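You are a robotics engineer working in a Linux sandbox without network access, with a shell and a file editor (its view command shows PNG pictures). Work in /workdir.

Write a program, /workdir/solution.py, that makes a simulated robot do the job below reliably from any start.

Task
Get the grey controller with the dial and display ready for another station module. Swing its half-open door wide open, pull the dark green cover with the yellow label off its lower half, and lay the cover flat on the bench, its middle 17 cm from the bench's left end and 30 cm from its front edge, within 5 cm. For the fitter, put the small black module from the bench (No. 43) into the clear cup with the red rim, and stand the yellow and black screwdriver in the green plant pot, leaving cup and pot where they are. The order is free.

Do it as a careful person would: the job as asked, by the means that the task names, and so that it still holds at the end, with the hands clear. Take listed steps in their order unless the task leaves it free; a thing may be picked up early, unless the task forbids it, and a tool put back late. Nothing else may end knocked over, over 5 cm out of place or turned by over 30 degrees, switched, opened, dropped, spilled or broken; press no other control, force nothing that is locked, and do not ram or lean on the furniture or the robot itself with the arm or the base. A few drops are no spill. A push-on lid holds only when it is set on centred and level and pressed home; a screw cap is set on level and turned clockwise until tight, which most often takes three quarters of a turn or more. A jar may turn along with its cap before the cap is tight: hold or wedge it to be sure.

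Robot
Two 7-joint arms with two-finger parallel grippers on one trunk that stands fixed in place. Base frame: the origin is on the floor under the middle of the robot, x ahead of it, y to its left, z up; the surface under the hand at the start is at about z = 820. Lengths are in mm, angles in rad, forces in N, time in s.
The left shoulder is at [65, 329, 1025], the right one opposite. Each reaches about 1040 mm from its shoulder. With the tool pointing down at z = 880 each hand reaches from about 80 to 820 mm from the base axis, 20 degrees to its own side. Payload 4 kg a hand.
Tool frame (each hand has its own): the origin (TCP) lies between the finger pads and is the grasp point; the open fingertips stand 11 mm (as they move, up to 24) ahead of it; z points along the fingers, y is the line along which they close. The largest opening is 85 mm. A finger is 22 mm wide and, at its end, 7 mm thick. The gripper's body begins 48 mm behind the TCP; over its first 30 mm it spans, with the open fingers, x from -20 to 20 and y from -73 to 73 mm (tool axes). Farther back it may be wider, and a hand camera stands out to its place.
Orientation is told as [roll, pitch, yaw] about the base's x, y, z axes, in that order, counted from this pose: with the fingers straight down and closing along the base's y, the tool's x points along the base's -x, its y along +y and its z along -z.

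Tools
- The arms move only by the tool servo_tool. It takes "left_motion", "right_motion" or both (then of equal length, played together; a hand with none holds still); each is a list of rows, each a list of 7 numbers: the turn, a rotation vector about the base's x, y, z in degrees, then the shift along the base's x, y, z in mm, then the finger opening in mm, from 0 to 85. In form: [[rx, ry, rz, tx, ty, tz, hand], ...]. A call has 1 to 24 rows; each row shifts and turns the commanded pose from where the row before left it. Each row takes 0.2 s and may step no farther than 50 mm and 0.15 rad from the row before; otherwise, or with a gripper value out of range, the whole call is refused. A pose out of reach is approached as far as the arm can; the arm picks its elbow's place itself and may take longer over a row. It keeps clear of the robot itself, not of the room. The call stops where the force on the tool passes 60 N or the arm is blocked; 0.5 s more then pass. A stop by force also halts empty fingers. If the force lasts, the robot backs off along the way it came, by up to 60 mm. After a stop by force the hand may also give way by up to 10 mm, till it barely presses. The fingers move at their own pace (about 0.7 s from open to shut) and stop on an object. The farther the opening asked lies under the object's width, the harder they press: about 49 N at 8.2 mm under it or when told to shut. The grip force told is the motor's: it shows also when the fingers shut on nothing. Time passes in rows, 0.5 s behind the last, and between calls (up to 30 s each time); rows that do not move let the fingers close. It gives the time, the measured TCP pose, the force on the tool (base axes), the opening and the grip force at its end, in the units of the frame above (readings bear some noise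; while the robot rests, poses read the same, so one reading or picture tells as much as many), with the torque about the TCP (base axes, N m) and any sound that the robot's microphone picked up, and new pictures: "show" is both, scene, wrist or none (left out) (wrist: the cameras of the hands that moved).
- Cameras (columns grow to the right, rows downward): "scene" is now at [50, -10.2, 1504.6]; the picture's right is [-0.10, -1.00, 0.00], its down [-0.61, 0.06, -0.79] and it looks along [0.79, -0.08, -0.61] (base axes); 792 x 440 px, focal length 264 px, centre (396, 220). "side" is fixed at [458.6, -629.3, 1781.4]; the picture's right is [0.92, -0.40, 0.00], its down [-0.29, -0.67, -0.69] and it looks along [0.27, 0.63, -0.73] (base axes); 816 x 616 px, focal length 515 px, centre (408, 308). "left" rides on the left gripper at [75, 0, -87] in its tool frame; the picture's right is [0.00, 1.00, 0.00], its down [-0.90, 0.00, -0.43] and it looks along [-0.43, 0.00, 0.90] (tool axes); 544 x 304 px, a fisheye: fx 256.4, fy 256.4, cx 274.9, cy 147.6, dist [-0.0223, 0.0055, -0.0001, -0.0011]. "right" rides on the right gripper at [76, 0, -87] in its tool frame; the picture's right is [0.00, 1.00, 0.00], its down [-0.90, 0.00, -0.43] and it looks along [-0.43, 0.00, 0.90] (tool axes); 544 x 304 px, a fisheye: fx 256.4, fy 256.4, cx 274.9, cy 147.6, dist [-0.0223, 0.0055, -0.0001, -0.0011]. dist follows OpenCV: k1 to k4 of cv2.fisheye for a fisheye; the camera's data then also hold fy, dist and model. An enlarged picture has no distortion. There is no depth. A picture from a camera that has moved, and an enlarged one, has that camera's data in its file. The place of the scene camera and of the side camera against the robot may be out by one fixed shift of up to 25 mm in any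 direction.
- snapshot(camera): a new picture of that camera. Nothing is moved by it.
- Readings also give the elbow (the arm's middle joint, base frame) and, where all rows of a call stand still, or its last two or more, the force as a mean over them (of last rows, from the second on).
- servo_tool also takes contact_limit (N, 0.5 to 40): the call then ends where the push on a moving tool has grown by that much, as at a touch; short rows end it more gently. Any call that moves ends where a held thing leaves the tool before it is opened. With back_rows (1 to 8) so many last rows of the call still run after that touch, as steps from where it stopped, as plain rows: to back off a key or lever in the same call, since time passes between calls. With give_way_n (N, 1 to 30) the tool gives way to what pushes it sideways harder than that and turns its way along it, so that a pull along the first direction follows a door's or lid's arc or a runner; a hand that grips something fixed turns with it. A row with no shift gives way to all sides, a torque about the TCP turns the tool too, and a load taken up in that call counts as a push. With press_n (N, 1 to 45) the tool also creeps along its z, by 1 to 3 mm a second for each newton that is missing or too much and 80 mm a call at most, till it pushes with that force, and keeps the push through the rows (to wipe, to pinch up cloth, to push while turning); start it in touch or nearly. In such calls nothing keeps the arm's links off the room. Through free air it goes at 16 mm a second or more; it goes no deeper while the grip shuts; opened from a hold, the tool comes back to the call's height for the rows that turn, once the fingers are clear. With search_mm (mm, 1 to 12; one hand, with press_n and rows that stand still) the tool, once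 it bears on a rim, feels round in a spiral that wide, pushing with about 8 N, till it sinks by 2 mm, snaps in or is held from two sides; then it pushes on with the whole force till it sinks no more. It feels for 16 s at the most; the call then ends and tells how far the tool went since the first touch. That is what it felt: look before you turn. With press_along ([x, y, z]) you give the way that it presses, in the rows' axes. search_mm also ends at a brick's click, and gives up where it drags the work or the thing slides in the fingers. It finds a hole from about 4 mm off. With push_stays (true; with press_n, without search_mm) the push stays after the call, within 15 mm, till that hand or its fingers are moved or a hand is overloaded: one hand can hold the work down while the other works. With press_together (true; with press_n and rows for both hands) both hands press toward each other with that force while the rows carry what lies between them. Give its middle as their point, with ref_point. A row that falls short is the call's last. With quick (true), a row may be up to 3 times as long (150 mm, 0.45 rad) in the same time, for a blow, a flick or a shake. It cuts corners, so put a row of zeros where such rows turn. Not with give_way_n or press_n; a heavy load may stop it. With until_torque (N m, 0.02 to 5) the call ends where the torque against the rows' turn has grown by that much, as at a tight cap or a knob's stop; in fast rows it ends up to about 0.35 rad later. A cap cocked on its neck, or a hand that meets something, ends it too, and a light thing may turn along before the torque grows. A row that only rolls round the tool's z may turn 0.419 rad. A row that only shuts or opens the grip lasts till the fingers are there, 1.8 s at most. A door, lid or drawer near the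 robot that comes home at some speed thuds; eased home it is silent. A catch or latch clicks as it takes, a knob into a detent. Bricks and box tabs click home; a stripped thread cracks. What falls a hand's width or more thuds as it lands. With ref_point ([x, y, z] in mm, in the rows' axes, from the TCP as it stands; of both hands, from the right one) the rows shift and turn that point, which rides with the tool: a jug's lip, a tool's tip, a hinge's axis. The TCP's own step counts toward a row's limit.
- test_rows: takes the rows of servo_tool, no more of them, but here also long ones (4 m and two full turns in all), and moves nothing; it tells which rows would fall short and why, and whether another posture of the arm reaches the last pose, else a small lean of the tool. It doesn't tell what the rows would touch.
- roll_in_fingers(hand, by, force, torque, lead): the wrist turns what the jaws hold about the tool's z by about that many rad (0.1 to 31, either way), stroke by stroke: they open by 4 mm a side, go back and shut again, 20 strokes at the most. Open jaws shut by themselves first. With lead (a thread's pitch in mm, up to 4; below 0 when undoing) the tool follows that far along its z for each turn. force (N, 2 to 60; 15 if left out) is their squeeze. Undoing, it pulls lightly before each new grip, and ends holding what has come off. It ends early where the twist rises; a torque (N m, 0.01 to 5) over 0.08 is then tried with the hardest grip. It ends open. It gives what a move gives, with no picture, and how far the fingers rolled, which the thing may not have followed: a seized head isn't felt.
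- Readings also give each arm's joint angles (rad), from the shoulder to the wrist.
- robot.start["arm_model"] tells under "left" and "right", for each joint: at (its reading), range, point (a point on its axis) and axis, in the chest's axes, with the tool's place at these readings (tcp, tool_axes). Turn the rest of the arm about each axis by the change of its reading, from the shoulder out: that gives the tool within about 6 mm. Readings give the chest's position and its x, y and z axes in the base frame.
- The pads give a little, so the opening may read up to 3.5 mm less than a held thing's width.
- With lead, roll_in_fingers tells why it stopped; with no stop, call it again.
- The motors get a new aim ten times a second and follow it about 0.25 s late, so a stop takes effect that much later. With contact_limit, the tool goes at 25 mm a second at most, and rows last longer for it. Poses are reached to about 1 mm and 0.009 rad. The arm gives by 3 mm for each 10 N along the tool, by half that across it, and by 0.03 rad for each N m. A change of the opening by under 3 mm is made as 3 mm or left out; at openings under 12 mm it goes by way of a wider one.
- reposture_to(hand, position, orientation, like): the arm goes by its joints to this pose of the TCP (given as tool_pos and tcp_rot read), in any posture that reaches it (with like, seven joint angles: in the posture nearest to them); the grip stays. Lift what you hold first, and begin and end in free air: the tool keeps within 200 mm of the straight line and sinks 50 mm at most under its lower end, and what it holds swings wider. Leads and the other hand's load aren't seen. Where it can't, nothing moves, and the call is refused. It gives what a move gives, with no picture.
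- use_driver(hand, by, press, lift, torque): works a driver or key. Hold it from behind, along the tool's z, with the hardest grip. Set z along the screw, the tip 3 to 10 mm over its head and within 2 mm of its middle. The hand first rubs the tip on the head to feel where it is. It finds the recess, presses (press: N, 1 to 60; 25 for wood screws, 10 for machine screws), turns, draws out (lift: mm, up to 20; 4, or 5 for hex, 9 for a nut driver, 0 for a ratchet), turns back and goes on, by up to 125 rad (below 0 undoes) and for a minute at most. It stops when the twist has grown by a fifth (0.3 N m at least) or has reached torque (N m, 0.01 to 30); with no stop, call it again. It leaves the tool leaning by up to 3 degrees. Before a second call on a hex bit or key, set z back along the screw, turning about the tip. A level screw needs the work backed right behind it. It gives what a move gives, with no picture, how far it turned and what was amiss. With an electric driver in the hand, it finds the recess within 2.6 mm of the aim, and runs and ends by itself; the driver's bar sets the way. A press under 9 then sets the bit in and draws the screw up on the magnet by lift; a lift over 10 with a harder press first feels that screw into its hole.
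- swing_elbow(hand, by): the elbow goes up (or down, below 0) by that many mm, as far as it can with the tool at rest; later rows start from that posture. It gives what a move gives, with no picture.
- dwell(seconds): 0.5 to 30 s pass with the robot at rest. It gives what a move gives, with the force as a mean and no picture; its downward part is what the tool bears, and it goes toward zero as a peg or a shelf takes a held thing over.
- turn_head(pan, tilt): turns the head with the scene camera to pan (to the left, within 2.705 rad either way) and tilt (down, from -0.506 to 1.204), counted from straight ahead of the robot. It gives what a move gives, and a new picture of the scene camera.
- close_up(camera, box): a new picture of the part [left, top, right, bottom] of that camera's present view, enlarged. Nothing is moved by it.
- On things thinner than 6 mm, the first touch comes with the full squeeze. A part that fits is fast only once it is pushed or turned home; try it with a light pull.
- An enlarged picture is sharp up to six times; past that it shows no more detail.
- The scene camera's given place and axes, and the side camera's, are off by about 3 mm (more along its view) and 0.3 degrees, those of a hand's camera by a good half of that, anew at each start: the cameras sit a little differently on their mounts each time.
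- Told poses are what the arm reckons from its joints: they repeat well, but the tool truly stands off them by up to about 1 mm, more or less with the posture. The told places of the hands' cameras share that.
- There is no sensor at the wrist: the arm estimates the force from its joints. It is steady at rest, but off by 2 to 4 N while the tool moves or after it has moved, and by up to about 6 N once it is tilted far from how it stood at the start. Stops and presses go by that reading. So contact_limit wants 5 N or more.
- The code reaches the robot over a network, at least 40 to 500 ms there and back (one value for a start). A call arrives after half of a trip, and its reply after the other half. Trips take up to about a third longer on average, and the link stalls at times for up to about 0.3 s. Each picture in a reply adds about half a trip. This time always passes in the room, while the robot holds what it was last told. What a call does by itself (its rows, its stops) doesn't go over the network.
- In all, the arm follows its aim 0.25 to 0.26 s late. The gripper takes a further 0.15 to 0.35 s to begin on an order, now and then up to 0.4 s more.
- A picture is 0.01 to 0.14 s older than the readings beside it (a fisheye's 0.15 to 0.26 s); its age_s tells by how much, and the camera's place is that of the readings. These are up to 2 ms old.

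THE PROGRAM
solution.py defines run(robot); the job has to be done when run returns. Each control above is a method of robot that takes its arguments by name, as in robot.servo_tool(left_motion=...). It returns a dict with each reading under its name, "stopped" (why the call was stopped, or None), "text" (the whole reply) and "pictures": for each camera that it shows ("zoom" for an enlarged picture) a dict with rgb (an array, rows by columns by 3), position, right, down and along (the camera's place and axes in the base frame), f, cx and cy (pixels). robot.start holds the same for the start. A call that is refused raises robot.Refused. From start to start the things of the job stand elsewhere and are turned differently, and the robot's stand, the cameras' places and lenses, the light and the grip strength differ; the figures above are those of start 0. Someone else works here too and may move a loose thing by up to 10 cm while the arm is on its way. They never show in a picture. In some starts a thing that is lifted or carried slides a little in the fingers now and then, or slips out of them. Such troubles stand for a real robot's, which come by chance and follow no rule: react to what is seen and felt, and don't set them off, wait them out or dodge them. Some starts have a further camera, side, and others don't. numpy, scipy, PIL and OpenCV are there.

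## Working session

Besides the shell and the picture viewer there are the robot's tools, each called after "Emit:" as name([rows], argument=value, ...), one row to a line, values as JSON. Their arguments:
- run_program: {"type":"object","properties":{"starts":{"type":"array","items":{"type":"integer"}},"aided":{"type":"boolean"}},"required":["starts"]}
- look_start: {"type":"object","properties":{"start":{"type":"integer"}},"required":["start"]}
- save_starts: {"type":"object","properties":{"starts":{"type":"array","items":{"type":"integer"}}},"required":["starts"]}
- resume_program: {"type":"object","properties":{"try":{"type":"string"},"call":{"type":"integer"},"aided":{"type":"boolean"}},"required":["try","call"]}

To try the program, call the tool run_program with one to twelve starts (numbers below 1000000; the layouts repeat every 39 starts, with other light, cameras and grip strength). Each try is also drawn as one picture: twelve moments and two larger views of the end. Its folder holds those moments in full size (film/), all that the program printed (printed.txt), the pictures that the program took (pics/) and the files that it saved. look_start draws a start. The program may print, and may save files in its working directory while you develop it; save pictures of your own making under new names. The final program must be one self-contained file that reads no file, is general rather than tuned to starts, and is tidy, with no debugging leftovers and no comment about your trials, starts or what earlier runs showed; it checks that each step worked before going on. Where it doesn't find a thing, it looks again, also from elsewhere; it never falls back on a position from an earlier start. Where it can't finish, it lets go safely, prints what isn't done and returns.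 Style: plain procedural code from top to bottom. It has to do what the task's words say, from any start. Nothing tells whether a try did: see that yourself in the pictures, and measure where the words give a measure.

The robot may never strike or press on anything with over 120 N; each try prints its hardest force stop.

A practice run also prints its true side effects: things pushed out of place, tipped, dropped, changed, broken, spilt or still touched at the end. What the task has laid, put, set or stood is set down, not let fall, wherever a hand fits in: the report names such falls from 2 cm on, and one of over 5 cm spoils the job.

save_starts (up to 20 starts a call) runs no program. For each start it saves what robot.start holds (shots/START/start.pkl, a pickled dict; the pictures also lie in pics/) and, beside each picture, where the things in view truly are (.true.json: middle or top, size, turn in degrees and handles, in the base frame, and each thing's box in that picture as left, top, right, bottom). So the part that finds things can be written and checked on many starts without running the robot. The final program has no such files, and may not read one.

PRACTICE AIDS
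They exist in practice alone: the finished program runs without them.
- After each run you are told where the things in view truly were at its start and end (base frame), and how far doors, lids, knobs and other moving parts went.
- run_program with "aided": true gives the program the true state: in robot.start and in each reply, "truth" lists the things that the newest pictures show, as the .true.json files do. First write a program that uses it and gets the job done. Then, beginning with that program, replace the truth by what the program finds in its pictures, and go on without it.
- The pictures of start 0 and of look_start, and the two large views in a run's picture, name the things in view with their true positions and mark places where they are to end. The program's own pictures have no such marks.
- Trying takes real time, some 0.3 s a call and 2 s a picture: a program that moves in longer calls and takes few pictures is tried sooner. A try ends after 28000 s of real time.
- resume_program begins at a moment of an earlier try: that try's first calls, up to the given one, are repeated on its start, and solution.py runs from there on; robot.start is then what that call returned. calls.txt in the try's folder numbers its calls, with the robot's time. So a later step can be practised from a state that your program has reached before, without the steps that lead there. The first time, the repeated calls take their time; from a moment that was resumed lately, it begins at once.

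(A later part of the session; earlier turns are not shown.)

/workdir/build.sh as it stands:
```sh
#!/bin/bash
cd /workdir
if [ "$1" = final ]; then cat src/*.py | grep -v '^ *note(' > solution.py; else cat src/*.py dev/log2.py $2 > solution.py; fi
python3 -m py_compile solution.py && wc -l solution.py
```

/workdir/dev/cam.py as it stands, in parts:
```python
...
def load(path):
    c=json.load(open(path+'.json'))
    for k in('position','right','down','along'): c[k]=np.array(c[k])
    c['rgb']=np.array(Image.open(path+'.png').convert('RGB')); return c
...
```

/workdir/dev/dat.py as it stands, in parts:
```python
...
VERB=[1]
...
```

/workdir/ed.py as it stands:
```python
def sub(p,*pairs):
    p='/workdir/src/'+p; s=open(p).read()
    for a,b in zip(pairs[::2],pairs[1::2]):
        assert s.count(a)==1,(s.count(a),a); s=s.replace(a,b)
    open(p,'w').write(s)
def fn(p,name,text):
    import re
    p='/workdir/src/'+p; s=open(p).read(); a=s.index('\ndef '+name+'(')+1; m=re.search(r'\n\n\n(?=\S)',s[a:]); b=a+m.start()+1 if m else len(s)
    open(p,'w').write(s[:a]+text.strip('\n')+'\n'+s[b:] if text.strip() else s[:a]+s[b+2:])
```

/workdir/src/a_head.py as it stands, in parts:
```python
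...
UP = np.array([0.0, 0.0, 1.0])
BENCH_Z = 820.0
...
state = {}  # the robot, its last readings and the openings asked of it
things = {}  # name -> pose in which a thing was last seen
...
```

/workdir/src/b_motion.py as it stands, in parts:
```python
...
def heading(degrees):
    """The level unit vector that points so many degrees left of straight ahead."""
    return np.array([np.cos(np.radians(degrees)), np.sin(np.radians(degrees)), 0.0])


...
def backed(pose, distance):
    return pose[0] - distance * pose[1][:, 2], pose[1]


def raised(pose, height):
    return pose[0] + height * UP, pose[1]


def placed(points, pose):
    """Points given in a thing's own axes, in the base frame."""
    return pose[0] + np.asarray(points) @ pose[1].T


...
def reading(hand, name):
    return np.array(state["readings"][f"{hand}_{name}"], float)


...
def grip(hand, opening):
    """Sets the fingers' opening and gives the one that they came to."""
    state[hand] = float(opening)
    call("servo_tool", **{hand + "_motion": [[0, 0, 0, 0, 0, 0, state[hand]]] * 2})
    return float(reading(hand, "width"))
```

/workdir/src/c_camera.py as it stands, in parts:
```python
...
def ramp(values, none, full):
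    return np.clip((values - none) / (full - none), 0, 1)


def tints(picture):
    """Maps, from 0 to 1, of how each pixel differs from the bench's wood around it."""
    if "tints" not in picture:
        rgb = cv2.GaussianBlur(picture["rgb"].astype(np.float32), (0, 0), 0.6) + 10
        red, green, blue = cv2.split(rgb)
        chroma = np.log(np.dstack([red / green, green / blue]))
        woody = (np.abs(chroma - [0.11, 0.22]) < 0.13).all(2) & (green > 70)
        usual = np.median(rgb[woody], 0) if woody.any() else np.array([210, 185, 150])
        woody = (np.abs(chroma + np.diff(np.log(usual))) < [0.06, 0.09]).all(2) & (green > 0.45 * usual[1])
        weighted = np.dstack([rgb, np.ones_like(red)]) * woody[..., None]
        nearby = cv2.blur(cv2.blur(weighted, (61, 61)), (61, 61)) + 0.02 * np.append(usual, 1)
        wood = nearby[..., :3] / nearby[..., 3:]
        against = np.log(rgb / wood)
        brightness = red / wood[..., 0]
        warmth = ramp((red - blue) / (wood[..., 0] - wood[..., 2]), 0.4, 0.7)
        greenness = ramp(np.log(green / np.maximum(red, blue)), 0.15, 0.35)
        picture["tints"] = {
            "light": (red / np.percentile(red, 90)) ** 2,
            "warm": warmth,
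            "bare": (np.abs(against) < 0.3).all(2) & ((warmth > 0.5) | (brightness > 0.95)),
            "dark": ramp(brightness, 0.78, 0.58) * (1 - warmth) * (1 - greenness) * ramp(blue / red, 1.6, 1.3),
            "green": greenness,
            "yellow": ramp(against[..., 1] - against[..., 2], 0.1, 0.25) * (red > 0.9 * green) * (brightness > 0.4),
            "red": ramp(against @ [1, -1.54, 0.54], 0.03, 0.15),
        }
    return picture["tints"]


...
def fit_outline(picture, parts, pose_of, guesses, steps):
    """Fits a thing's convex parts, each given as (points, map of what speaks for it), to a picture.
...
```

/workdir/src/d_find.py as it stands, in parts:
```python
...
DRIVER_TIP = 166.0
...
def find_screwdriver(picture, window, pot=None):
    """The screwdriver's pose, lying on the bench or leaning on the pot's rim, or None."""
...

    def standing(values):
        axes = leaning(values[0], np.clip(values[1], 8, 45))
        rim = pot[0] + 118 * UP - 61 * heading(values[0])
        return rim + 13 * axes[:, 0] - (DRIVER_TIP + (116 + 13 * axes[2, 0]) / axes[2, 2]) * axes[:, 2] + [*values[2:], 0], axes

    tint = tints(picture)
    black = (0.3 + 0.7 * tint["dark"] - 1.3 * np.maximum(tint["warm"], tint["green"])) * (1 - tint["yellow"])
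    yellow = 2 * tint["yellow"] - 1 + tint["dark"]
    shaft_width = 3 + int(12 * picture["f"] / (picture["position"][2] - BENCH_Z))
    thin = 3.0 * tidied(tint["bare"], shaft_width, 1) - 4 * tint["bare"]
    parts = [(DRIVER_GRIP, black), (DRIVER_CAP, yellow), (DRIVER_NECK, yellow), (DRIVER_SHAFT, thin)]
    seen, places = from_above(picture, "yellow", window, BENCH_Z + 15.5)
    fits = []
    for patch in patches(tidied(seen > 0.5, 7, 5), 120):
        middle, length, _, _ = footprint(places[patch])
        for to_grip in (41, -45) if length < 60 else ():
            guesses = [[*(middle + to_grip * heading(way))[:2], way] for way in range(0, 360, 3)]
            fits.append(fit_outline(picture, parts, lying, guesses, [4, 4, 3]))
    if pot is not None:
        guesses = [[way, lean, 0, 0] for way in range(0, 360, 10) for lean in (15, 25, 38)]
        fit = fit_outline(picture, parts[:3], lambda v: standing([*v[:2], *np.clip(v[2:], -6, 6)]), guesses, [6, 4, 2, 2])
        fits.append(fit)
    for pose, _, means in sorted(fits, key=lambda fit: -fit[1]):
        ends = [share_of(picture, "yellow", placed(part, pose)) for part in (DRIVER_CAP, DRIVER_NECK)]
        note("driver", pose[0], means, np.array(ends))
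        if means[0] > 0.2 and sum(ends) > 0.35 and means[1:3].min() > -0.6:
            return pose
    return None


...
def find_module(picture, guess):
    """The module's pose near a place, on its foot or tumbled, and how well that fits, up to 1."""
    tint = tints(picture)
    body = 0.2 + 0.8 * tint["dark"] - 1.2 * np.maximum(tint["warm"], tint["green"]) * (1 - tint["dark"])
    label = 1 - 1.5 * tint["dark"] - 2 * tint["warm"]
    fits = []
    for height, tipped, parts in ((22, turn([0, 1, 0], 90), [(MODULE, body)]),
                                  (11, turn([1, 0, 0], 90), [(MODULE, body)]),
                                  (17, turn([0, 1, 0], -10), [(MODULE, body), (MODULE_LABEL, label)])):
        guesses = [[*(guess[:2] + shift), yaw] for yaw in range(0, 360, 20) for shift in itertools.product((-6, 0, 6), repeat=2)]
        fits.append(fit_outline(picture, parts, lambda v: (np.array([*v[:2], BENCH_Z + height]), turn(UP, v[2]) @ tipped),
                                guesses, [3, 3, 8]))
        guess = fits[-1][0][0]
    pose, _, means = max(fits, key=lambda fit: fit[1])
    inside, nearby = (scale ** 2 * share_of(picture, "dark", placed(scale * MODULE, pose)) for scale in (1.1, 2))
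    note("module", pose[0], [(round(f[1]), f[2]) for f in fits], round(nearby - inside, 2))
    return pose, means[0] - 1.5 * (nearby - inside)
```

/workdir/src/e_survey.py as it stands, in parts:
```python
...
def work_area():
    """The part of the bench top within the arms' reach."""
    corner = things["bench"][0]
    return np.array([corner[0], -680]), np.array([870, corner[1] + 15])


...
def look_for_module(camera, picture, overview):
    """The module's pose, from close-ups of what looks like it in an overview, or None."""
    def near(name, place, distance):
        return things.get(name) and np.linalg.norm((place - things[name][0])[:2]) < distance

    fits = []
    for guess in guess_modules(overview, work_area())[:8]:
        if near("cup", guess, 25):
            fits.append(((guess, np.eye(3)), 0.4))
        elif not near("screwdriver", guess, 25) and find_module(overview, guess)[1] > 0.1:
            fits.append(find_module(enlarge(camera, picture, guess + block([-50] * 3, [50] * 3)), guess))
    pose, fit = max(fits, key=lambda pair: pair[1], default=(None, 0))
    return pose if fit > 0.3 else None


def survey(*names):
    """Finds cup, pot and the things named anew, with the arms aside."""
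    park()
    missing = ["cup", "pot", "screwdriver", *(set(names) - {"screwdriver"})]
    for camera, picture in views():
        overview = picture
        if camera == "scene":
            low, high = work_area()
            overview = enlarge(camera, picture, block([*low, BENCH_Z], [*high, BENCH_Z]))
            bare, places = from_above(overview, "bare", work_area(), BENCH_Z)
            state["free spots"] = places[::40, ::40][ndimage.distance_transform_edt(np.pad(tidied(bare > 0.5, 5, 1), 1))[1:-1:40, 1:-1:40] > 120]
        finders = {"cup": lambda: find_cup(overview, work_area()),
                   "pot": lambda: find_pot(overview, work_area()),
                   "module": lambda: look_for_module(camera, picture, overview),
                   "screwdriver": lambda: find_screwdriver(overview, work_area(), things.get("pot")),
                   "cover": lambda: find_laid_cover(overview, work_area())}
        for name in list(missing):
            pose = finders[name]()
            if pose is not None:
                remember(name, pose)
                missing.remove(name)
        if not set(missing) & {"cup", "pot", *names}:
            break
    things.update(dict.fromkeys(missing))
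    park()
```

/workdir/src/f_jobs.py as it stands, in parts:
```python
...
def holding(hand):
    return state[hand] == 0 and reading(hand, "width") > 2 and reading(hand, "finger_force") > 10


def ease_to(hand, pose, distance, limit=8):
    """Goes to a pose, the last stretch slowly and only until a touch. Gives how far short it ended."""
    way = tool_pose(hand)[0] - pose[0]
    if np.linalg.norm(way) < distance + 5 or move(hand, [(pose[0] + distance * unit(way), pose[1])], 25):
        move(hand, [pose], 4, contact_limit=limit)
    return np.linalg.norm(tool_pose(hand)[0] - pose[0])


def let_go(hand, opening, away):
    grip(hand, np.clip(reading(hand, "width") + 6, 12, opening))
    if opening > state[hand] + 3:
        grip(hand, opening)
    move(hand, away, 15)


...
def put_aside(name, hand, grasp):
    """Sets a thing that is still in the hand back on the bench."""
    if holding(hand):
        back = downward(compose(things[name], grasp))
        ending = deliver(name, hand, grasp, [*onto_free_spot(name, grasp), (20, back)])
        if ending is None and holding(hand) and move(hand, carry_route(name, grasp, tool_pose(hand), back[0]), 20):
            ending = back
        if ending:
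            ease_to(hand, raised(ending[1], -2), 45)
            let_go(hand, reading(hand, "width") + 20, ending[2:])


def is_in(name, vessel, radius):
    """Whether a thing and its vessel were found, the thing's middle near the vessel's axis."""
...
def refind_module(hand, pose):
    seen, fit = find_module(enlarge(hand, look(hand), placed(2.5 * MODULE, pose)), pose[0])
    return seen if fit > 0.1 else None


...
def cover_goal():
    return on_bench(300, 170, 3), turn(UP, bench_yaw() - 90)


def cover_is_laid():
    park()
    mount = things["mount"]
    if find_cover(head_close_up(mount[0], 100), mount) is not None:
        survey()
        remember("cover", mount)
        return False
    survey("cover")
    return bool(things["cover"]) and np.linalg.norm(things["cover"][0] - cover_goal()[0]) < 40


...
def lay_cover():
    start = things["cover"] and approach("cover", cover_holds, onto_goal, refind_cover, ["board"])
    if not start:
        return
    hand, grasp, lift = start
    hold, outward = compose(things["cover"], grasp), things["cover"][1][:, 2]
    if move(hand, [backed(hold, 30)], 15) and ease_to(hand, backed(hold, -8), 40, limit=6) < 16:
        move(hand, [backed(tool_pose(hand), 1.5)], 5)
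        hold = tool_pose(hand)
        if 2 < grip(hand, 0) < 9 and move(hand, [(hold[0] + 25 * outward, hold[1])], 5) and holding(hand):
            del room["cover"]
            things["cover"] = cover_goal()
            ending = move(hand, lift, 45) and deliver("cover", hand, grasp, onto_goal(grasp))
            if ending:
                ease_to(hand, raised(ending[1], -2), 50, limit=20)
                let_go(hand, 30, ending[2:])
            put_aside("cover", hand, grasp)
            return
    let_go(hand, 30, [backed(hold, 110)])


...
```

```bash
cd /workdir && python3 - <<'E'
from ed import *
sub('c_camera.py','''            "red": ramp(''','''            "glare": (green > 245) & (against[..., 1] > 0.15),
            "red": ramp(''')
sub('d_find.py','''    yellow = 2 * tint["yellow"] - 1 + tint["dark"]
''','''    yellow = 2 * np.maximum(tint["yellow"], 0.8 * tint["glare"]) - 1 + tint["dark"]
''','''    if pot is not None:
        guesses = [[way, lean, 0, 0] for way in range(0, 360, 10) for lean in (15, 25, 38)]
        fit = fit_outline(picture, parts[:3], lambda v: standing([*v[:2], *np.clip(v[2:], -6, 6)]), guesses, [6, 4, 2, 2])
        fits.append(fit)
    for pose, _, means in sorted(fits, key=lambda fit: -fit[1]):
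''','''    fits.sort(key=lambda fit: -fit[1])
    if pot is not None:
        guesses = [[way, lean, 0, 0] for way in range(0, 360, 10) for lean in (15, 25, 38)]
        fit = fit_outline(picture, parts[:3], standing, guesses, [6, 4, 2, 2])
        fits.insert(sum(other[1] > 1.5 * fit[1] for other in fits), fit)
    for pose, _, means in fits:
''','''        rim = pot[0] + 118 * UP - 61 * heading(values[0])
        return rim + 13 * axes[:, 0] - (DRIVER_TIP + (116 + 13 * axes[2, 0]) / axes[2, 2]) * axes[:, 2] + [*values[2:], 0], axes
''','''        at_rim = pot[0] + [*np.clip(values[2:], -6, 6), 118] - 61 * heading(values[0]) + 13 * axes[:, 0]
        return backed((at_rim, axes), DRIVER_TIP + (at_rim[2] - BENCH_Z - 2) / axes[2, 2])
''')
E
cd dev; cat > t3.py <<'E'
from dat import *
import sys
VERB[0]=0
for f in sorted(sum([glob.glob(f'/workdir/runs/{a}/find_screwdriver*.pkl') for a in sys.argv[1:]],[])):
    d=pickle.load(open(f,'rb')); r=find_screwdriver(d['p'],*d['a']); t=d['T']['flat screwdriver']
    e=None if r is None else np.linalg.norm(placed([0,0,59],r)-t['centre'])
    if e is None or e>12: print(f[14:],e,t['centre'])
E
OMP_NUM_THREADS=1 python3 -W ignore t3.py '011_*'
```

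```text
011_start3/find_screwdriver_093_030.pkl None [525.0, -367.0, 927.0]
011_start3/find_screwdriver_103_034.pkl None [525.0, -367.0, 927.0]
011_start3/find_screwdriver_113_038.pkl None [525.0, -367.0, 927.0]
011_start3/find_screwdriver_154_059.pkl None [525.0, -367.0, 927.0]
011_start3/find_screwdriver_164_063.pkl None [525.0, -367.0, 927.0]
011_start3/find_screwdriver_174_067.pkl None [525.0, -367.0, 927.0]
011_start3/find_screwdriver_184_071.pkl None [525.0, -367.0, 927.0]
```

```bash
cd /workdir && grep -h '\. module' runs/011_start{1,2,3,7,11}/printed.txt runs/010*/printed.txt | sed -e 's/array(//g; s/, */,/g; s/  */ /g' | cut -c1-150 | head -50
```

```text
 . module [ 433.89 -248.98 837. ] [(186,[0.35])),(214,[0.37])),(238,[0.36,0.25]))] 0.36
 . module [610.61 23.78 837. ] [(313,[0.72])),(322,[0.74])),(378,[0.7 ,0.84]))] 0.0
 . module [610.66 23.42 837. ] [(6487,[0.7])),(6874,[0.76])),(8066,[0.73,0.74]))] -0.0
 . module [610.24 24.53 837. ] [(8912,[0.49])),(15550,[0.74])),(17947,[0.71,0.69]))] -0.01
 . module [ 434.65 -249.11 837. ] [(185,[0.34])),(213,[0.37])),(237,[0.36,0.26]))] 0.37
 . module [ 499.3 -431.19 831. ] [(594,[0.99])),(607,[0.99])),(581,[ 0.99,-0.5 ]))] 0.42
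 . module [ 500.68 -433.7 831. ] [(12021,[1.])),(12273,[0.99])),(11758,[ 1. ,-0.5]))] 0.51
 . module [214.92 258.27 837. ] [(767,[0.75])),(927,[0.74])),(934,[ 0.73,-0.04]))] 0.63
 . module [ 433.74 -249.94 837. ] [(200,[0.35])),(221,[0.38])),(242,[0.37,0.22]))] 0.37
 . module [611.54 74.84 837. ] [(310,[0.74])),(311,[0.75])),(365,[0.7 ,0.84]))] -0.01
 . module [611.26 74.79 837. ] [(7096,[0.79])),(7100,[0.79])),(8163,[0.76,0.72]))] -0.01
 . module [612.4 74.17 837. ] [(8555,[0.47])),(15101,[0.72])),(17499,[0.69,0.7 ]))] -0.03
 . module [656.6 124.14 837. ] [(310,[0.7])),(323,[0.76])),(371,[0.71,0.79]))] 0.0
 . module [656.48 124.29 837. ] [(6976,[0.7])),(7333,[0.77])),(8463,[0.73,0.72]))] 0.0
 . module [662.66 126.39 837. ] [(8375,[0.46])),(15002,[0.72])),(17575,[0.69,0.72]))] -0.02
 . module [ 490.7 -251.97 837. ] [(174,[0.38])),(191,[0.4])),(199,[0.39,0.07]))] 0.42
 . module [615.15 71.18 837. ] [(285,[0.72])),(285,[0.72])),(342,[0.68,0.9 ]))] -0.0
 . module [615.05 70.96 837. ] [(6804,[0.78])),(6893,[0.78])),(8044,[0.75,0.76]))] -0.0
 . module [ 763.13 -541.85 837. ] [(330,[0.79])),(346,[0.82])),(352,[ 0.83,-0.09]))] 1.36
 . module [615.77 77.52 837. ] [(9438,[0.52])),(16238,[0.79])),(19215,[0.79,0.68]))] -0.0
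 . module [ 490.71 -251.56 837. ] [(171,[0.36])),(194,[0.4])),(200,[0.4 ,0.03]))] 0.41
 . module [ 762.94 -563.6 837. ] [(346,[0.82])),(353,[0.83])),(355,[ 0.83,-0.14]))] 1.4
 . module [ 645. -293.48 831. ] [(445,[0.98])),(452,[0.99])),(434,[ 0.99,-0.5 ]))] 0.42
 . module [ 648.64 -293.64 831. ] [(11542,[1.])),(11743,[0.99])),(11291,[ 1. ,-0.5]))] 0.52
 . module [ 795.63 -503.87 837. ] [(292,[0.74])),(306,[0.76])),(335,[0.79,0.22]))] 1.38
 . module [ 489.41 -252.83 837. ] [(170,[0.36])),(190,[0.39])),(192,[0.38,0.04]))] 0.45
 . module [ 766.46 -565.53 831. ] [(338,[0.8])),(349,[0.82])),(348,[ 0.82,-0.15]))] 1.52
 . module [607.76 77.13 837. ] [(298,[0.73])),(298,[0.74])),(358,[0.69,0.9 ]))] 0.0
 . module [607.74 76.87 837. ] [(6956,[0.78])),(7093,[0.79])),(8170,[0.74,0.76]))] -0.0
 . module [ 319.43 -624.9 837. ] [(89,[0.11])),(124,[0.16])),(152,[0.15,0.26]))] 0.35
 . module [613.17 75.69 837. ] [(8915,[0.48])),(15704,[0.74])),(18427,[0.72,0.73]))] -0.03
 . module [ 319.57 -625.07 837. ] [(92,[0.12])),(131,[0.17])),(158,[0.16,0.25]))] 0.35
 . module [721.11 -26.43 837. ] [(413,[0.67])),(441,[0.77])),(511,[0.72,0.82]))] 0.0
 . module [721.01 -26.58 837. ] [(6089,[0.64])),(6568,[0.74])),(7691,[0.71,0.68]))] -0.0
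 . module [ 573.04 -301.99 837. ] [(239,[0.38])),(256,[0.37])),(275,[0.37,0.1 ]))] 0.46
 . module [441.88 199.16 831. ] [(767,[0.74])),(981,[0.86])),(898,[ 0.86,-0.41]))] 0.6
 . module [714.21 -24.44 837. ] [(4758,[0.31])),(10517,[0.49])),(14570,[0.48,0.88]))] -0.02
 . module [ 570.67 -301.13 837. ] [(247,[0.38])),(263,[0.38])),(281,[0.38,0.09]))] 0.46
 . module [441.17 199.23 831. ] [(765,[0.73])),(976,[0.85])),(896,[ 0.85,-0.39]))] 0.6
 . module [656.67 124.11 837. ] [(308,[0.7])),(321,[0.76])),(372,[0.7 ,0.83]))] 0.0
 . module [656.44 124.05 837. ] [(6727,[0.7])),(7076,[0.77])),(8137,[0.73,0.72]))] 0.0
 . module [662.63 126.77 837. ] [(8293,[0.46])),(14271,[0.64])),(17587,[0.65,0.77]))] -0.01
 . module [662. 76.82 837. ] [(337,[0.75])),(337,[0.77])),(394,[0.73,0.81]))] -0.0
 . module [661.76 76.78 837. ] [(7014,[0.79])),(6968,[0.79])),(8073,[0.76,0.68]))] 0.0
 . module [ 645.21 -393.55 837. ] [(106,[0.24])),(106,[0.25])),(128,[0.26,0.23]))] 0.45
 . module [663.21 75.84 837. ] [(6614,[0.43])),(10710,[0.5])),(14811,[0.51,0.87]))] -0.02
 . module [506.68 66.29 837. ] [(341,[0.57])),(438,[0.69])),(513,[0.67,0.78]))] 0.01
 . module [506.23 66.26 837. ] [(5722,[0.56])),(8011,[0.75])),(9303,[0.74,0.72]))] 0.01
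 . module [ 643.15 -392.6 837. ] [(106,[0.24])),(106,[0.25])),(129,[0.25,0.22]))] 0.45
 . module [507.92 66.07 837. ] [(7514,[0.41])),(12997,[0.58])),(16178,[0.58,0.73]))] -0.01
```

```bash
cd /workdir && python3 - <<'E'
from ed import *
sub('d_find.py','''    return pose, means[0] - 1.5 * (nearby - inside)''','''    return pose, min(*means, 0.7) - 1.5 * (nearby - inside)''')
sub('e_survey.py','''fits.append(((guess, np.eye(3)), 0.4))''','''fits.append(((guess, np.eye(3)), 0.55))''',
'''find_screwdriver(overview, work_area(), things.get("pot")),''','''find_screwdriver(overview, work_area(), things.get("pot")),''')
sub('f_jobs.py','''    return seen if fit > 0.1 else None''','''    return seen if fit > 0.25 else None''',
'''            let_go(hand, reading(hand, "width") + 20, ending[2:])
''','''            let_go(hand, reading(hand, "width") + 20, ending[2:])
    if state[hand] == 0 and not holding(hand):
        grip(hand, 30)
''',
'''    return bool(things["cover"]) and np.linalg.norm(things["cover"][0] - cover_goal()[0]) < 40
''','''    allowed = 40 if state.get("cover set down") else 20
    return bool(things["cover"]) and np.linalg.norm(things["cover"][0] - cover_goal()[0]) < allowed
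''',
'''                ease_to(hand, raised(ending[1], -2), 50, limit=20)
''','''                ease_to(hand, raised(ending[1], -2), 50, limit=20)
                state["cover set down"] = holding(hand)
''')
E
./build.sh dev
```

```text
1300 solution.py
```

Emit:
run_program(starts=[12,13,14,15,16,17,19,20], aided=true)

```text
start 12: the program ran to its end; ended at 305 s after 125 calls; force stops 0; side effects: none; picture: runs/012_start12/film.png
truly, at the start (base frame, mm): controller door middle [725.0, 149.0, 1277.0], turned to 80.0 degrees (shut 0.0, open 165.0); terminal cover middle [874.0, -30.0, 1224.0], turned -90.0 degrees; bench top top [565.0, -480.0, 820.0], turned -90.0 degrees; station module middle [613.0, 75.0, 837.0], turned -82.0 degrees; catch cup middle [606.0, -131.0, 868.0], turned 66.0 degrees; flat screwdriver middle [287.0, 51.0, 835.0], turned 11.0 degrees; plastic plant pot middle [441.0, -154.0, 880.0], turned 82.0 degrees; door latch middle [603.0, 134.0, 1258.0], turned to 0.0 degrees (shut 90.0, open 0.0); block battery middle [616.0, -249.0, 828.0], turned -70.0 degrees; sponge middle [330.0, -600.0, 836.0]
truly, at the end (base frame, mm): controller door middle [839.0, 307.0, 1277.0], turned to 160.3 degrees (shut 0.0, open 165.0); terminal cover middle [491.0, 115.0, 829.0], turned -90.0 degrees; bench top top [565.0, -480.0, 820.0], turned -90.0 degrees; station module middle [613.0, -130.0, 841.0], turned 165.0 degrees; catch cup middle [609.0, -132.0, 868.0], turned 66.0 degrees; flat screwdriver middle [483.0, -150.0, 925.0], turned -176.0 degrees; plastic plant pot middle [441.0, -154.0, 880.0], turned 82.0 degrees; insulating tape middle [300.0, -800.0, 829.0], turned -90.0 degrees; sponge middle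 [330.0, -600.0, 836.0]; cross screwdriver middle [270.0, -1050.0, 835.0], turned -90.0 degrees; barbed elbow middle [487.0, -902.0, 831.0], turned -90.0 degrees; pipe offcut middle [500.0, -760.0, 828.0], turned -60.0 degrees; barbed tee middle [487.0, -968.0, 831.0], turned -90.0 degrees
truly, parts that move: controller door turns from 0 (shut) to 165 (open) degrees: 80 at the start, 80 to 160.3 on the way, 160.3 at the end; door latch turns from 90 (shut) to 0 (open) degrees: 0 at the start, 0 to 0 on the way, 0 at the end; power switch turns from -11 (shut) to 11 (open) degrees: -11 at the start, -11 to -11 on the way, -11 at the end; drip timer door turns from 0 (shut) to 115 (open) degrees: 0 at the start, 0 to 0 on the way, 0 at the end; program slider slides from 0 (shut) to 20 (open) mm: 0 at the start, 0 to 0 on the way, 0 at the end; controller start button slides from 0 (shut) to 2 (open) mm: -0 at the start, -0 to -0 on the way, -0 at the end; next button slides from 0 (shut) to 2 (open) mm: -0 at the start, -0 to -0 on the way, -0 at the end; controller dial turns from 0 (shut) to 315 (open) degrees: 0 at the start, 0 to 0 on the way, 0 at the end

start 13: the program ran to its end; ended at 289 s after 120 calls; force stops 0; side effects: none; picture: runs/012_start13/film.png
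truly, at the start (base frame, mm): controller door middle [775.0, 199.0, 1277.0], turned to 80.0 degrees (shut 0.0, open 165.0); terminal cover middle [924.0, 20.0, 1224.0], turned -90.0 degrees; bench top top [615.0, -430.0, 820.0], turned -90.0 degrees; station module middle [663.0, 125.0, 837.0], turned -82.0 degrees; catch cup middle [701.0, -63.0, 868.0], turned 121.0 degrees; flat screwdriver middle [344.0, -64.0, 835.0], turned -47.0 degrees; plastic plant pot middle [513.0, -172.0, 880.0], turned -178.0 degrees; door latch middle [653.0, 184.0, 1258.0], turned to 0.0 degrees (shut 90.0, open 0.0); sponge middle [380.0, -550.0, 836.0]; block battery middle [666.0, -199.0, 828.0], turned -70.0 degrees
truly, at the end (base frame, mm): controller door middle [889.0, 357.0, 1277.0], turned to 160.2 degrees (shut 0.0, open 165.0); terminal cover middle [537.0, 167.0, 829.0], turned -90.0 degrees; bench top top [615.0, -430.0, 820.0], turned -90.0 degrees; station module middle [698.0, -60.0, 841.0], turned 103.0 degrees; catch cup middle [699.0, -63.0, 868.0], turned 120.0 degrees; flat screwdriver middle [531.0, -144.0, 922.0], turned -118.0 degrees; plastic plant pot middle [512.0, -173.0, 880.0], turned -178.0 degrees; insulating tape middle [350.0, -750.0, 829.0], turned -90.0 degrees; cross screwdriver middle [320.0, -1000.0, 835.0], turned -90.0 degrees; sponge middle [380.0, -550.0, 836.0]
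truly, parts that move: controller door turns from 0 (shut) to 165 (open) degrees: 80 at the start, 80 to 160.2 on the way, 160.2 at the end; door latch turns from 90 (shut) to 0 (open) degrees: 0 at the start, 0 to 0 on the way, 0 at the end; program slider slides from 0 (shut) to 20 (open) mm: 0 at the start, 0 to 0 on the way, 0 at the end; controller start button slides from 0 (shut) to 2 (open) mm: -0 at the start, -0 to -0 on the way, -0 at the end; next button slides from 0 (shut) to 2 (open) mm: -0 at the start, -0 to -0 on the way, -0 at the end; plus button slides from 0 (shut) to 2 (open) mm: -0 at the start, -0 to -0 on the way, -0 at the end; controller dial turns from 0 (shut) to 315 (open) degrees: 0 at the start, 0 to 0 on the way, 0 at the end; minus button slides from 0 (shut) to 2 (open) mm: -0 at the start, -0 to -0 on the way, -0 at the end

start 14: the program ran to its end; ended at 252 s after 117 calls; force stops 0; side effects: none; picture: runs/012_start14/film.png
truly, at the start (base frame, mm): controller door middle [775.0, 199.0, 1277.0], turned to 80.0 degrees (shut 0.0, open 165.0); terminal cover middle [924.0, 20.0, 1224.0], turned -90.0 degrees; bench top top [615.0, -430.0, 820.0], turned -90.0 degrees; station module middle [663.0, 125.0, 837.0], turned -82.0 degrees; catch cup middle [554.0, -68.0, 868.0], turned 135.0 degrees; flat screwdriver middle [303.0, -222.0, 835.0], turned -115.0 degrees; plastic plant pot middle [679.0, -379.0, 880.0], turned 110.0 degrees; door latch middle [653.0, 184.0, 1258.0], turned to 0.0 degrees (shut 90.0, open 0.0); sponge middle [380.0, -550.0, 836.0]; block battery middle [666.0, -199.0, 828.0], turned -70.0 degrees
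truly, at the end (base frame, mm): controller door middle [888.0, 357.0, 1277.0], turned to 159.9 degrees (shut 0.0, open 165.0); terminal cover middle [541.0, 166.0, 829.0], turned -90.0 degrees; bench top top [615.0, -430.0, 820.0], turned -90.0 degrees; station module middle [552.0, -72.0, 842.0], turned 21.0 degrees; catch cup middle [557.0, -70.0, 868.0], turned 135.0 degrees; flat screwdriver middle [663.0, -413.0, 916.0], turned 62.0 degrees; plastic plant pot middle [680.0, -378.0, 880.0], turned 110.0 degrees; insulating tape middle [350.0, -750.0, 829.0], turned -90.0 degrees; cross screwdriver middle [320.0, -1000.0, 835.0], turned -90.0 degrees; sponge middle [380.0, -550.0, 836.0]; barbed elbow middle [537.0, -852.0, 831.0], turned -90.0 degrees
truly, parts that move: controller door turns from 0 (shut) to 165 (open) degrees: 80 at the start, 80 to 159.9 on the way, 159.9 at the end; door latch turns from 90 (shut) to 0 (open) degrees: 0 at the start, 0 to 0 on the way, 0 at the end; program slider slides from 0 (shut) to 20 (open) mm: 0 at the start, 0 to 0 on the way, 0 at the end; controller dial turns from 0 (shut) to 315 (open) degrees: 0 at the start, 0 to 0 on the way, 0 at the end; drip timer door turns from 0 (shut) to 115 (open) degrees: 0 at the start, 0 to 0 on the way, 0 at the end; receiver antenna turns from 0 (shut) to 90 (open) degrees: 0 at the start, 0 to 0 on the way, 0 at the end; rain bypass switch slides from 0 (shut) to 13 (open) mm: -0 at the start, -0 to -0 on the way, -0 at the end; controller start button slides from 0 (shut) to 2 (open) mm: -0 at the start, -0 to -0 on the way, -0 at the end

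start 15: the program ran to its end; ended at 260 s after 120 calls; force stops 0; side effects: none; picture: runs/012_start15/film.png
truly, at the start (base frame, mm): controller door middle [725.0, 99.0, 1277.0], turned to 80.0 degrees (shut 0.0, open 165.0); terminal cover middle [874.0, -80.0, 1224.0], turned -90.0 degrees; bench top top [565.0, -530.0, 820.0], turned -90.0 degrees; station module middle [613.0, 25.0, 837.0], turned -82.0 degrees; catch cup middle [602.0, -161.0, 868.0], turned 131.0 degrees; flat screwdriver middle [308.0, 47.0, 835.0], turned 4.0 degrees; plastic plant pot middle [615.0, -505.0, 880.0], turned 72.0 degrees; door latch middle [603.0, 84.0, 1258.0], turned to 0.0 degrees (shut 90.0, open 0.0); block battery middle [616.0, -299.0, 828.0], turned -70.0 degrees; sponge middle [330.0, -650.0, 836.0]
truly, at the end (base frame, mm): controller door middle [839.0, 257.0, 1277.0], turned to 160.2 degrees (shut 0.0, open 165.0); terminal cover middle [491.0, 67.0, 829.0], turned -90.0 degrees; bench top top [565.0, -530.0, 820.0], turned -90.0 degrees; station module middle [598.0, -165.0, 841.0], turned 2.0 degrees; catch cup middle [600.0, -164.0, 868.0], turned 131.0 degrees; flat screwdriver middle [650.0, -486.0, 927.0], turned -156.0 degrees; plastic plant pot middle [615.0, -505.0, 880.0], turned 73.0 degrees; insulating tape middle [300.0, -850.0, 829.0], turned -90.0 degrees; sponge middle [330.0, -650.0, 836.0]; pipe offcut middle [500.0, -810.0, 828.0], turned -60.0 degrees; cross screwdriver middle [270.0, -1100.0, 835.0], turned -90.0 degrees; barbed elbow middle [487.0, -952.0, 831.0], turned -90.0 degrees
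truly, parts that move: controller door turns from 0 (shut) to 165 (open) degrees: 80 at the start, 80 to 160.2 on the way, 160.2 at the end; door latch turns from 90 (shut) to 0 (open) degrees: 0 at the start, 0 to 0 on the way, 0 at the end; station one bleed lever turns from 0 (shut) to 90 (open) degrees: 0 at the start, 0 to 0 on the way, 0 at the end; station three bleed lever turns from 0 (shut) to 90 (open) degrees: 0 at the start, 0 to 0 on the way, 0 at the end; drip timer door turns from 0 (shut) to 115 (open) degrees: 0 at the start, 0 to 0 on the way, 0 at the end; rain bypass switch slides from 0 (shut) to 13 (open) mm: -0 at the start, -0 to -0 on the way, -0 at the end; controller dial turns from 0 (shut) to 315 (open) degrees: 0 at the start, 0 to 0 on the way, 0 at the end; receiver antenna turns from 0 (shut) to 90 (open) degrees: 0 at the start, 0 to 0 on the way, 0 at the end

start 16: the program ran to its end; ended at 262 s after 128 calls; force stops 0; side effects: none; picture: runs/012_start16/film.png
truly, at the start (base frame, mm): controller door middle [725.0, 149.0, 1277.0], turned to 80.0 degrees (shut 0.0, open 165.0); terminal cover middle [874.0, -30.0, 1224.0], turned -90.0 degrees; bench top top [565.0, -480.0, 820.0], turned -90.0 degrees; station module middle [613.0, 75.0, 837.0], turned -82.0 degrees; catch cup middle [658.0, -90.0, 868.0], turned 139.0 degrees; flat screwdriver middle [266.0, -146.0, 835.0], turned 107.0 degrees; plastic plant pot middle [456.0, -204.0, 880.0], turned -40.0 degrees; door latch middle [603.0, 134.0, 1258.0], turned to 0.0 degrees (shut 90.0, open 0.0); block battery middle [616.0, -249.0, 828.0], turned -70.0 degrees; sponge middle [330.0, -600.0, 836.0]
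truly, at the end (base frame, mm): controller door middle [839.0, 307.0, 1277.0], turned to 160.0 degrees (shut 0.0, open 165.0); terminal cover middle [487.0, 117.0, 829.0], turned -90.0 degrees; bench top top [565.0, -480.0, 820.0], turned -90.0 degrees; station module middle [657.0, -85.0, 841.0], turned 145.0 degrees; catch cup middle [659.0, -90.0, 868.0], turned 138.0 degrees; flat screwdriver middle [437.0, -238.0, 926.0], turned 62.0 degrees; plastic plant pot middle [456.0, -204.0, 880.0], turned -40.0 degrees; insulating tape middle [300.0, -800.0, 829.0], turned -90.0 degrees; sponge middle [330.0, -600.0, 836.0]; cross screwdriver middle [270.0, -1050.0, 835.0], turned -90.0 degrees; barbed elbow middle [487.0, -902.0, 831.0], turned -90.0 degrees; pipe offcut middle [500.0, -760.0, 828.0], turned -60.0 degrees; barbed tee middle [487.0, -968.0, 831.0], turned -90.0 degrees
truly, parts that move: controller door turns from 0 (shut) to 165 (open) degrees: 80 at the start, 80 to 160 on the way, 160 at the end; door latch turns from 90 (shut) to 0 (open) degrees: 0 at the start, 0 to 0 on the way, 0 at the end; drip timer door turns from 0 (shut) to 115 (open) degrees: 0 at the start, 0 to 0 on the way, 0 at the end; program slider slides from 0 (shut) to 20 (open) mm: 0 at the start, 0 to 0 on the way, 0 at the end; power switch turns from -11 (shut) to 11 (open) degrees: -11 at the start, -11 to -11 on the way, -11 at the end; controller start button slides from 0 (shut) to 2 (open) mm: -0 at the start, -0 to -0 on the way, -0 at the end; next button slides from 0 (shut) to 2 (open) mm: -0 at the start, -0 to -0 on the way, -0 at the end; controller dial turns from 0 (shut) to 315 (open) degrees: 0 at the start, 0 to 0 on the way, 0 at the end

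start 17: the program ran to its end; ended at 102 s after 45 calls; force stops 0; side effects: none; picture: runs/012_start17/film.png
truly, at the start (base frame, mm): controller door middle [725.0, 199.0, 1277.0], turned to 80.0 degrees (shut 0.0, open 165.0); terminal cover middle [874.0, 20.0, 1224.0], turned -90.0 degrees; bench top top [565.0, -430.0, 820.0], turned -90.0 degrees; station module middle [613.0, 125.0, 837.0], turned -82.0 degrees; catch cup middle [685.0, 7.0, 868.0], turned -140.0 degrees; flat screwdriver middle [281.0, 42.0, 835.0], turned 48.0 degrees; plastic plant pot middle [464.0, -211.0, 880.0], turned 168.0 degrees; door latch middle [603.0, 184.0, 1258.0], turned to 0.0 degrees (shut 90.0, open 0.0); sponge middle [330.0, -550.0, 836.0]; block battery middle [616.0, -199.0, 828.0], turned -70.0 degrees; catch cup middle [655.0, -560.0, 868.0], turned -90.0 degrees
truly, at the end (base frame, mm): controller door middle [725.0, 199.0, 1277.0], turned to 80.0 degrees (shut 0.0, open 165.0); terminal cover middle [874.0, 20.0, 1224.0], turned -90.0 degrees; bench top top [565.0, -430.0, 820.0], turned -90.0 degrees; station module middle [613.0, 125.0, 837.0], turned -82.0 degrees; catch cup middle [685.0, 7.0, 868.0], turned -140.0 degrees; flat screwdriver middle [281.0, 42.0, 835.0], turned 48.0 degrees; plastic plant pot middle [464.0, -211.0, 880.0], turned 168.0 degrees; insulating tape middle [300.0, -750.0, 829.0], turned -90.0 degrees; cross screwdriver middle [270.0, -1000.0, 835.0], turned -90.0 degrees; sponge middle [330.0, -550.0, 836.0]; barbed elbow middle [487.0, -852.0, 831.0], turned -90.0 degrees; barbed tee middle [487.0, -918.0, 831.0], turned -90.0 degrees; pipe offcut middle [500.0, -710.0, 828.0], turned -60.0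 degrees; samples tray middle [510.0, -890.0, 840.0], turned -90.0 degrees
truly, parts that move: controller door turns from 0 (shut) to 165 (open) degrees: 80 at the start, 80 to 80 on the way, 80 at the end; door latch turns from 90 (shut) to 0 (open) degrees: 0 at the start, 0 to 0 on the way, 0 at the end; program slider slides from 0 (shut) to 20 (open) mm: 0 at the start, 0 to 0 on the way, 0 at the end; power switch turns from -11 (shut) to 11 (open) degrees: -11 at the start, -11 to -11 on the way, -11 at the end; minus button slides from 0 (shut) to 2 (open) mm: -0 at the start, -0 to -0 on the way, -0 at the end; controller dial turns from 0 (shut) to 315 (open) degrees: 0 at the start, 0 to 0 on the way, 0 at the end; controller start button slides from 0 (shut) to 2 (open) mm: -0 at the start, -0 to -0 on the way, -0 at the end; next button slides from 0 (shut) to 2 (open) mm: -0 at the start, -0 to -0 on the way, -0 at the end

start 19: the program ran to its end; ended at 265 s after 123 calls; force stops 0; side effects: none; picture: runs/012_start19/film.png
truly, at the start (base frame, mm): controller door middle [725.0, 149.0, 1277.0], turned to 80.0 degrees (shut 0.0, open 165.0); terminal cover middle [874.0, -30.0, 1224.0], turned -90.0 degrees; bench top top [565.0, -480.0, 820.0], turned -90.0 degrees; station module middle [613.0, 75.0, 837.0], turned -82.0 degrees; catch cup middle [694.0, -43.0, 868.0], turned 7.0 degrees; flat screwdriver middle [256.0, 167.0, 835.0], turned 127.0 degrees; plastic plant pot middle [452.0, -254.0, 880.0], turned -45.0 degrees; door latch middle [603.0, 134.0, 1258.0], turned to 0.0 degrees (shut 90.0, open 0.0); block battery middle [616.0, -249.0, 828.0], turned -70.0 degrees; sponge middle [330.0, -600.0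, 836.0]
truly, at the end (base frame, mm): controller door middle [843.0, 308.0, 1277.0], turned to 161.6 degrees (shut 0.0, open 165.0); terminal cover middle [483.0, 112.0, 829.0], turned -90.0 degrees; bench top top [565.0, -480.0, 820.0], turned -90.0 degrees; station module middle [689.0, -40.0, 841.0], turned 134.0 degrees; catch cup middle [693.0, -44.0, 868.0], turned 6.0 degrees; flat screwdriver middle [469.0, -217.0, 928.0], turned -124.0 degrees; plastic plant pot middle [452.0, -254.0, 880.0], turned -46.0 degrees; insulating tape middle [300.0, -800.0, 829.0], turned -90.0 degrees; sponge middle [330.0, -600.0, 836.0]; cross screwdriver middle [270.0, -1050.0, 835.0], turned -90.0 degrees; barbed elbow middle [487.0, -902.0, 831.0], turned -90.0 degrees; pipe offcut middle [500.0, -760.0, 828.0], turned -60.0 degrees; barbed tee middle [487.0, -968.0, 831.0], turned -90.0 degrees
truly, parts that move: controller door turns from 0 (shut) to 165 (open) degrees: 80 at the start, 75.9 to 161.6 on the way, 161.6 at the end; door latch turns from 90 (shut) to 0 (open) degrees: 0 at the start, 0 to 0 on the way, 0 at the end; drip timer door turns from 0 (shut) to 115 (open) degrees: 0 at the start, 0 to 0 on the way, 0 at the end; power switch turns from -11 (shut) to 11 (open) degrees: -11 at the start, -11 to -11 on the way, -11 at the end; program slider slides from 0 (shut) to 20 (open) mm: 0 at the start, 0 to 0 on the way, 0 at the end; controller start button slides from 0 (shut) to 2 (open) mm: -0 at the start, -0 to -0 on the way, -0 at the end; next button slides from 0 (shut) to 2 (open) mm: -0 at the start, -0 to -0 on the way, -0 at the end; controller dial turns from 0 (shut) to 315 (open) degrees: 0 at the start, 0 to 0 on the way, 0 at the end

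start 20: the program ran to its end; ended at 301 s after 138 calls; force stops 0; side effects: none; picture: runs/012_start20/film.png
truly, at the start (base frame, mm): controller door middle [725.0, 149.0, 1277.0], turned to 80.0 degrees (shut 0.0, open 165.0); terminal cover middle [874.0, -30.0, 1224.0], turned -90.0 degrees; bench top top [565.0, -480.0, 820.0], turned -90.0 degrees; station module middle [613.0, 75.0, 837.0], turned -82.0 degrees; catch cup middle [475.0, -53.0, 868.0], turned 177.0 degrees; flat screwdriver middle [299.0, -123.0, 835.0], turned 137.0 degrees; plastic plant pot middle [657.0, -417.0, 880.0], turned -92.0 degrees; door latch middle [603.0, 134.0, 1258.0], turned to 0.0 degrees (shut 90.0, open 0.0); block battery middle [616.0, -249.0, 828.0], turned -70.0 degrees; sponge middle [330.0, -600.0, 836.0]
truly, at the end (base frame, mm): controller door middle [840.0, 307.0, 1277.0], turned to 160.5 degrees (shut 0.0, open 165.0); terminal cover middle [492.0, 120.0, 829.0], turned -90.0 degrees; bench top top [565.0, -480.0, 820.0], turned -90.0 degrees; station module middle [473.0, -49.0, 841.0], turned 177.0 degrees; catch cup middle [475.0, -52.0, 868.0], turned 177.0 degrees; flat screwdriver middle [694.0, -433.0, 927.0], turned 148.0 degrees; plastic plant pot middle [657.0, -417.0, 880.0], turned -92.0 degrees; insulating tape middle [300.0, -800.0, 829.0], turned -90.0 degrees; sponge middle [330.0, -600.0, 836.0]; cross screwdriver middle [270.0, -1050.0, 835.0], turned -90.0 degrees; barbed elbow middle [487.0, -902.0, 831.0], turned -90.0 degrees; pipe offcut middle [500.0, -760.0, 828.0], turned -60.0 degrees; barbed tee middle [487.0, -968.0, 831.0], turned -90.0 degrees
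truly, parts that move: controller door turns from 0 (shut) to 165 (open) degrees: 80 at the start, 80 to 160.5 on the way, 160.5 at the end; door latch turns from 90 (shut) to 0 (open) degrees: 0 at the start, 0 to 0 on the way, 0 at the end; drip timer door turns from 0 (shut) to 115 (open) degrees: 0 at the start, 0 to 0 on the way, 0 at the end; program slider slides from 0 (shut) to 20 (open) mm: 0 at the start, 0 to 0 on the way, 0 at the end; controller start button slides from 0 (shut) to 2 (open) mm: -0 at the start, -0 to -0 on the way, -0 at the end; next button slides from 0 (shut) to 2 (open) mm: -0 at the start, -0 to -0 on the way, -0 at the end; controller dial turns from 0 (shut) to 315 (open) degrees: 0 at the start, 0 to 0 on the way, 0 at the end; plus button slides from 0 (shut) to 2 (open) mm: -0 at the start, -0 to -0 on the way, -0 at the end
```

```bash
cd /workdir && python3 ev.py '012_*'
```

```text
012_start12 D26 M40 S65 C93 n=125 ['All done.'] cup2 pot2 scr7 mod7 cov6 | 11:refused 13:refused
012_start13 D24 M38 S63 C89 n=120 ['All done.'] cup3 pot3 scr5 mod7 cov4 | 11:refused 13:refused
012_start14 D23 M37 S60 C86 n=117 ['All done.'] cup6 pot8 scr11 mod8 cov6 | 10:refused 12:refused
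012_start15 D23 M37 S61 C89 n=120 ['All done.'] cup6 pot11 scr12 mod7 cov4 | 10:refused 13:dq0.85 14:dq0.84 15:dq0.77
012_start16 D25 M42 S67 C94 n=128 ['All done.'] cup2 pot3 scr5 mod7 cov4 | 10:refused 12:refused 14:refused
012_start17  n=45 ['Not done: swing the door wide open; put the module into the cup; stand the screwdriver in the pot; lay the cover on the bench']  | 10:refused 32:refused
012_start19 D26 M40 S63 C89 n=123 ['All done.'] cup3 pot4 scr7 mod9 cov7 | 11:refused 13:refused 15:refused
012_start20 D25 M39 S64 S86 S88 S90 C96 S126 S128 S130 S132 n=138 ['Not done: stand the screwdriver in the pot'] cup4 pot6 scr188 mod7 cov4 | 10:refused 12:refused 14:refused 86:noplan 86:noplan 88:noplan 88:noplan 90:noplan 90:noplan 126:noplan 126:noplan 128:noplan 128:noplan 130:noplan 130:noplan 132:noplan 132:noplan
```

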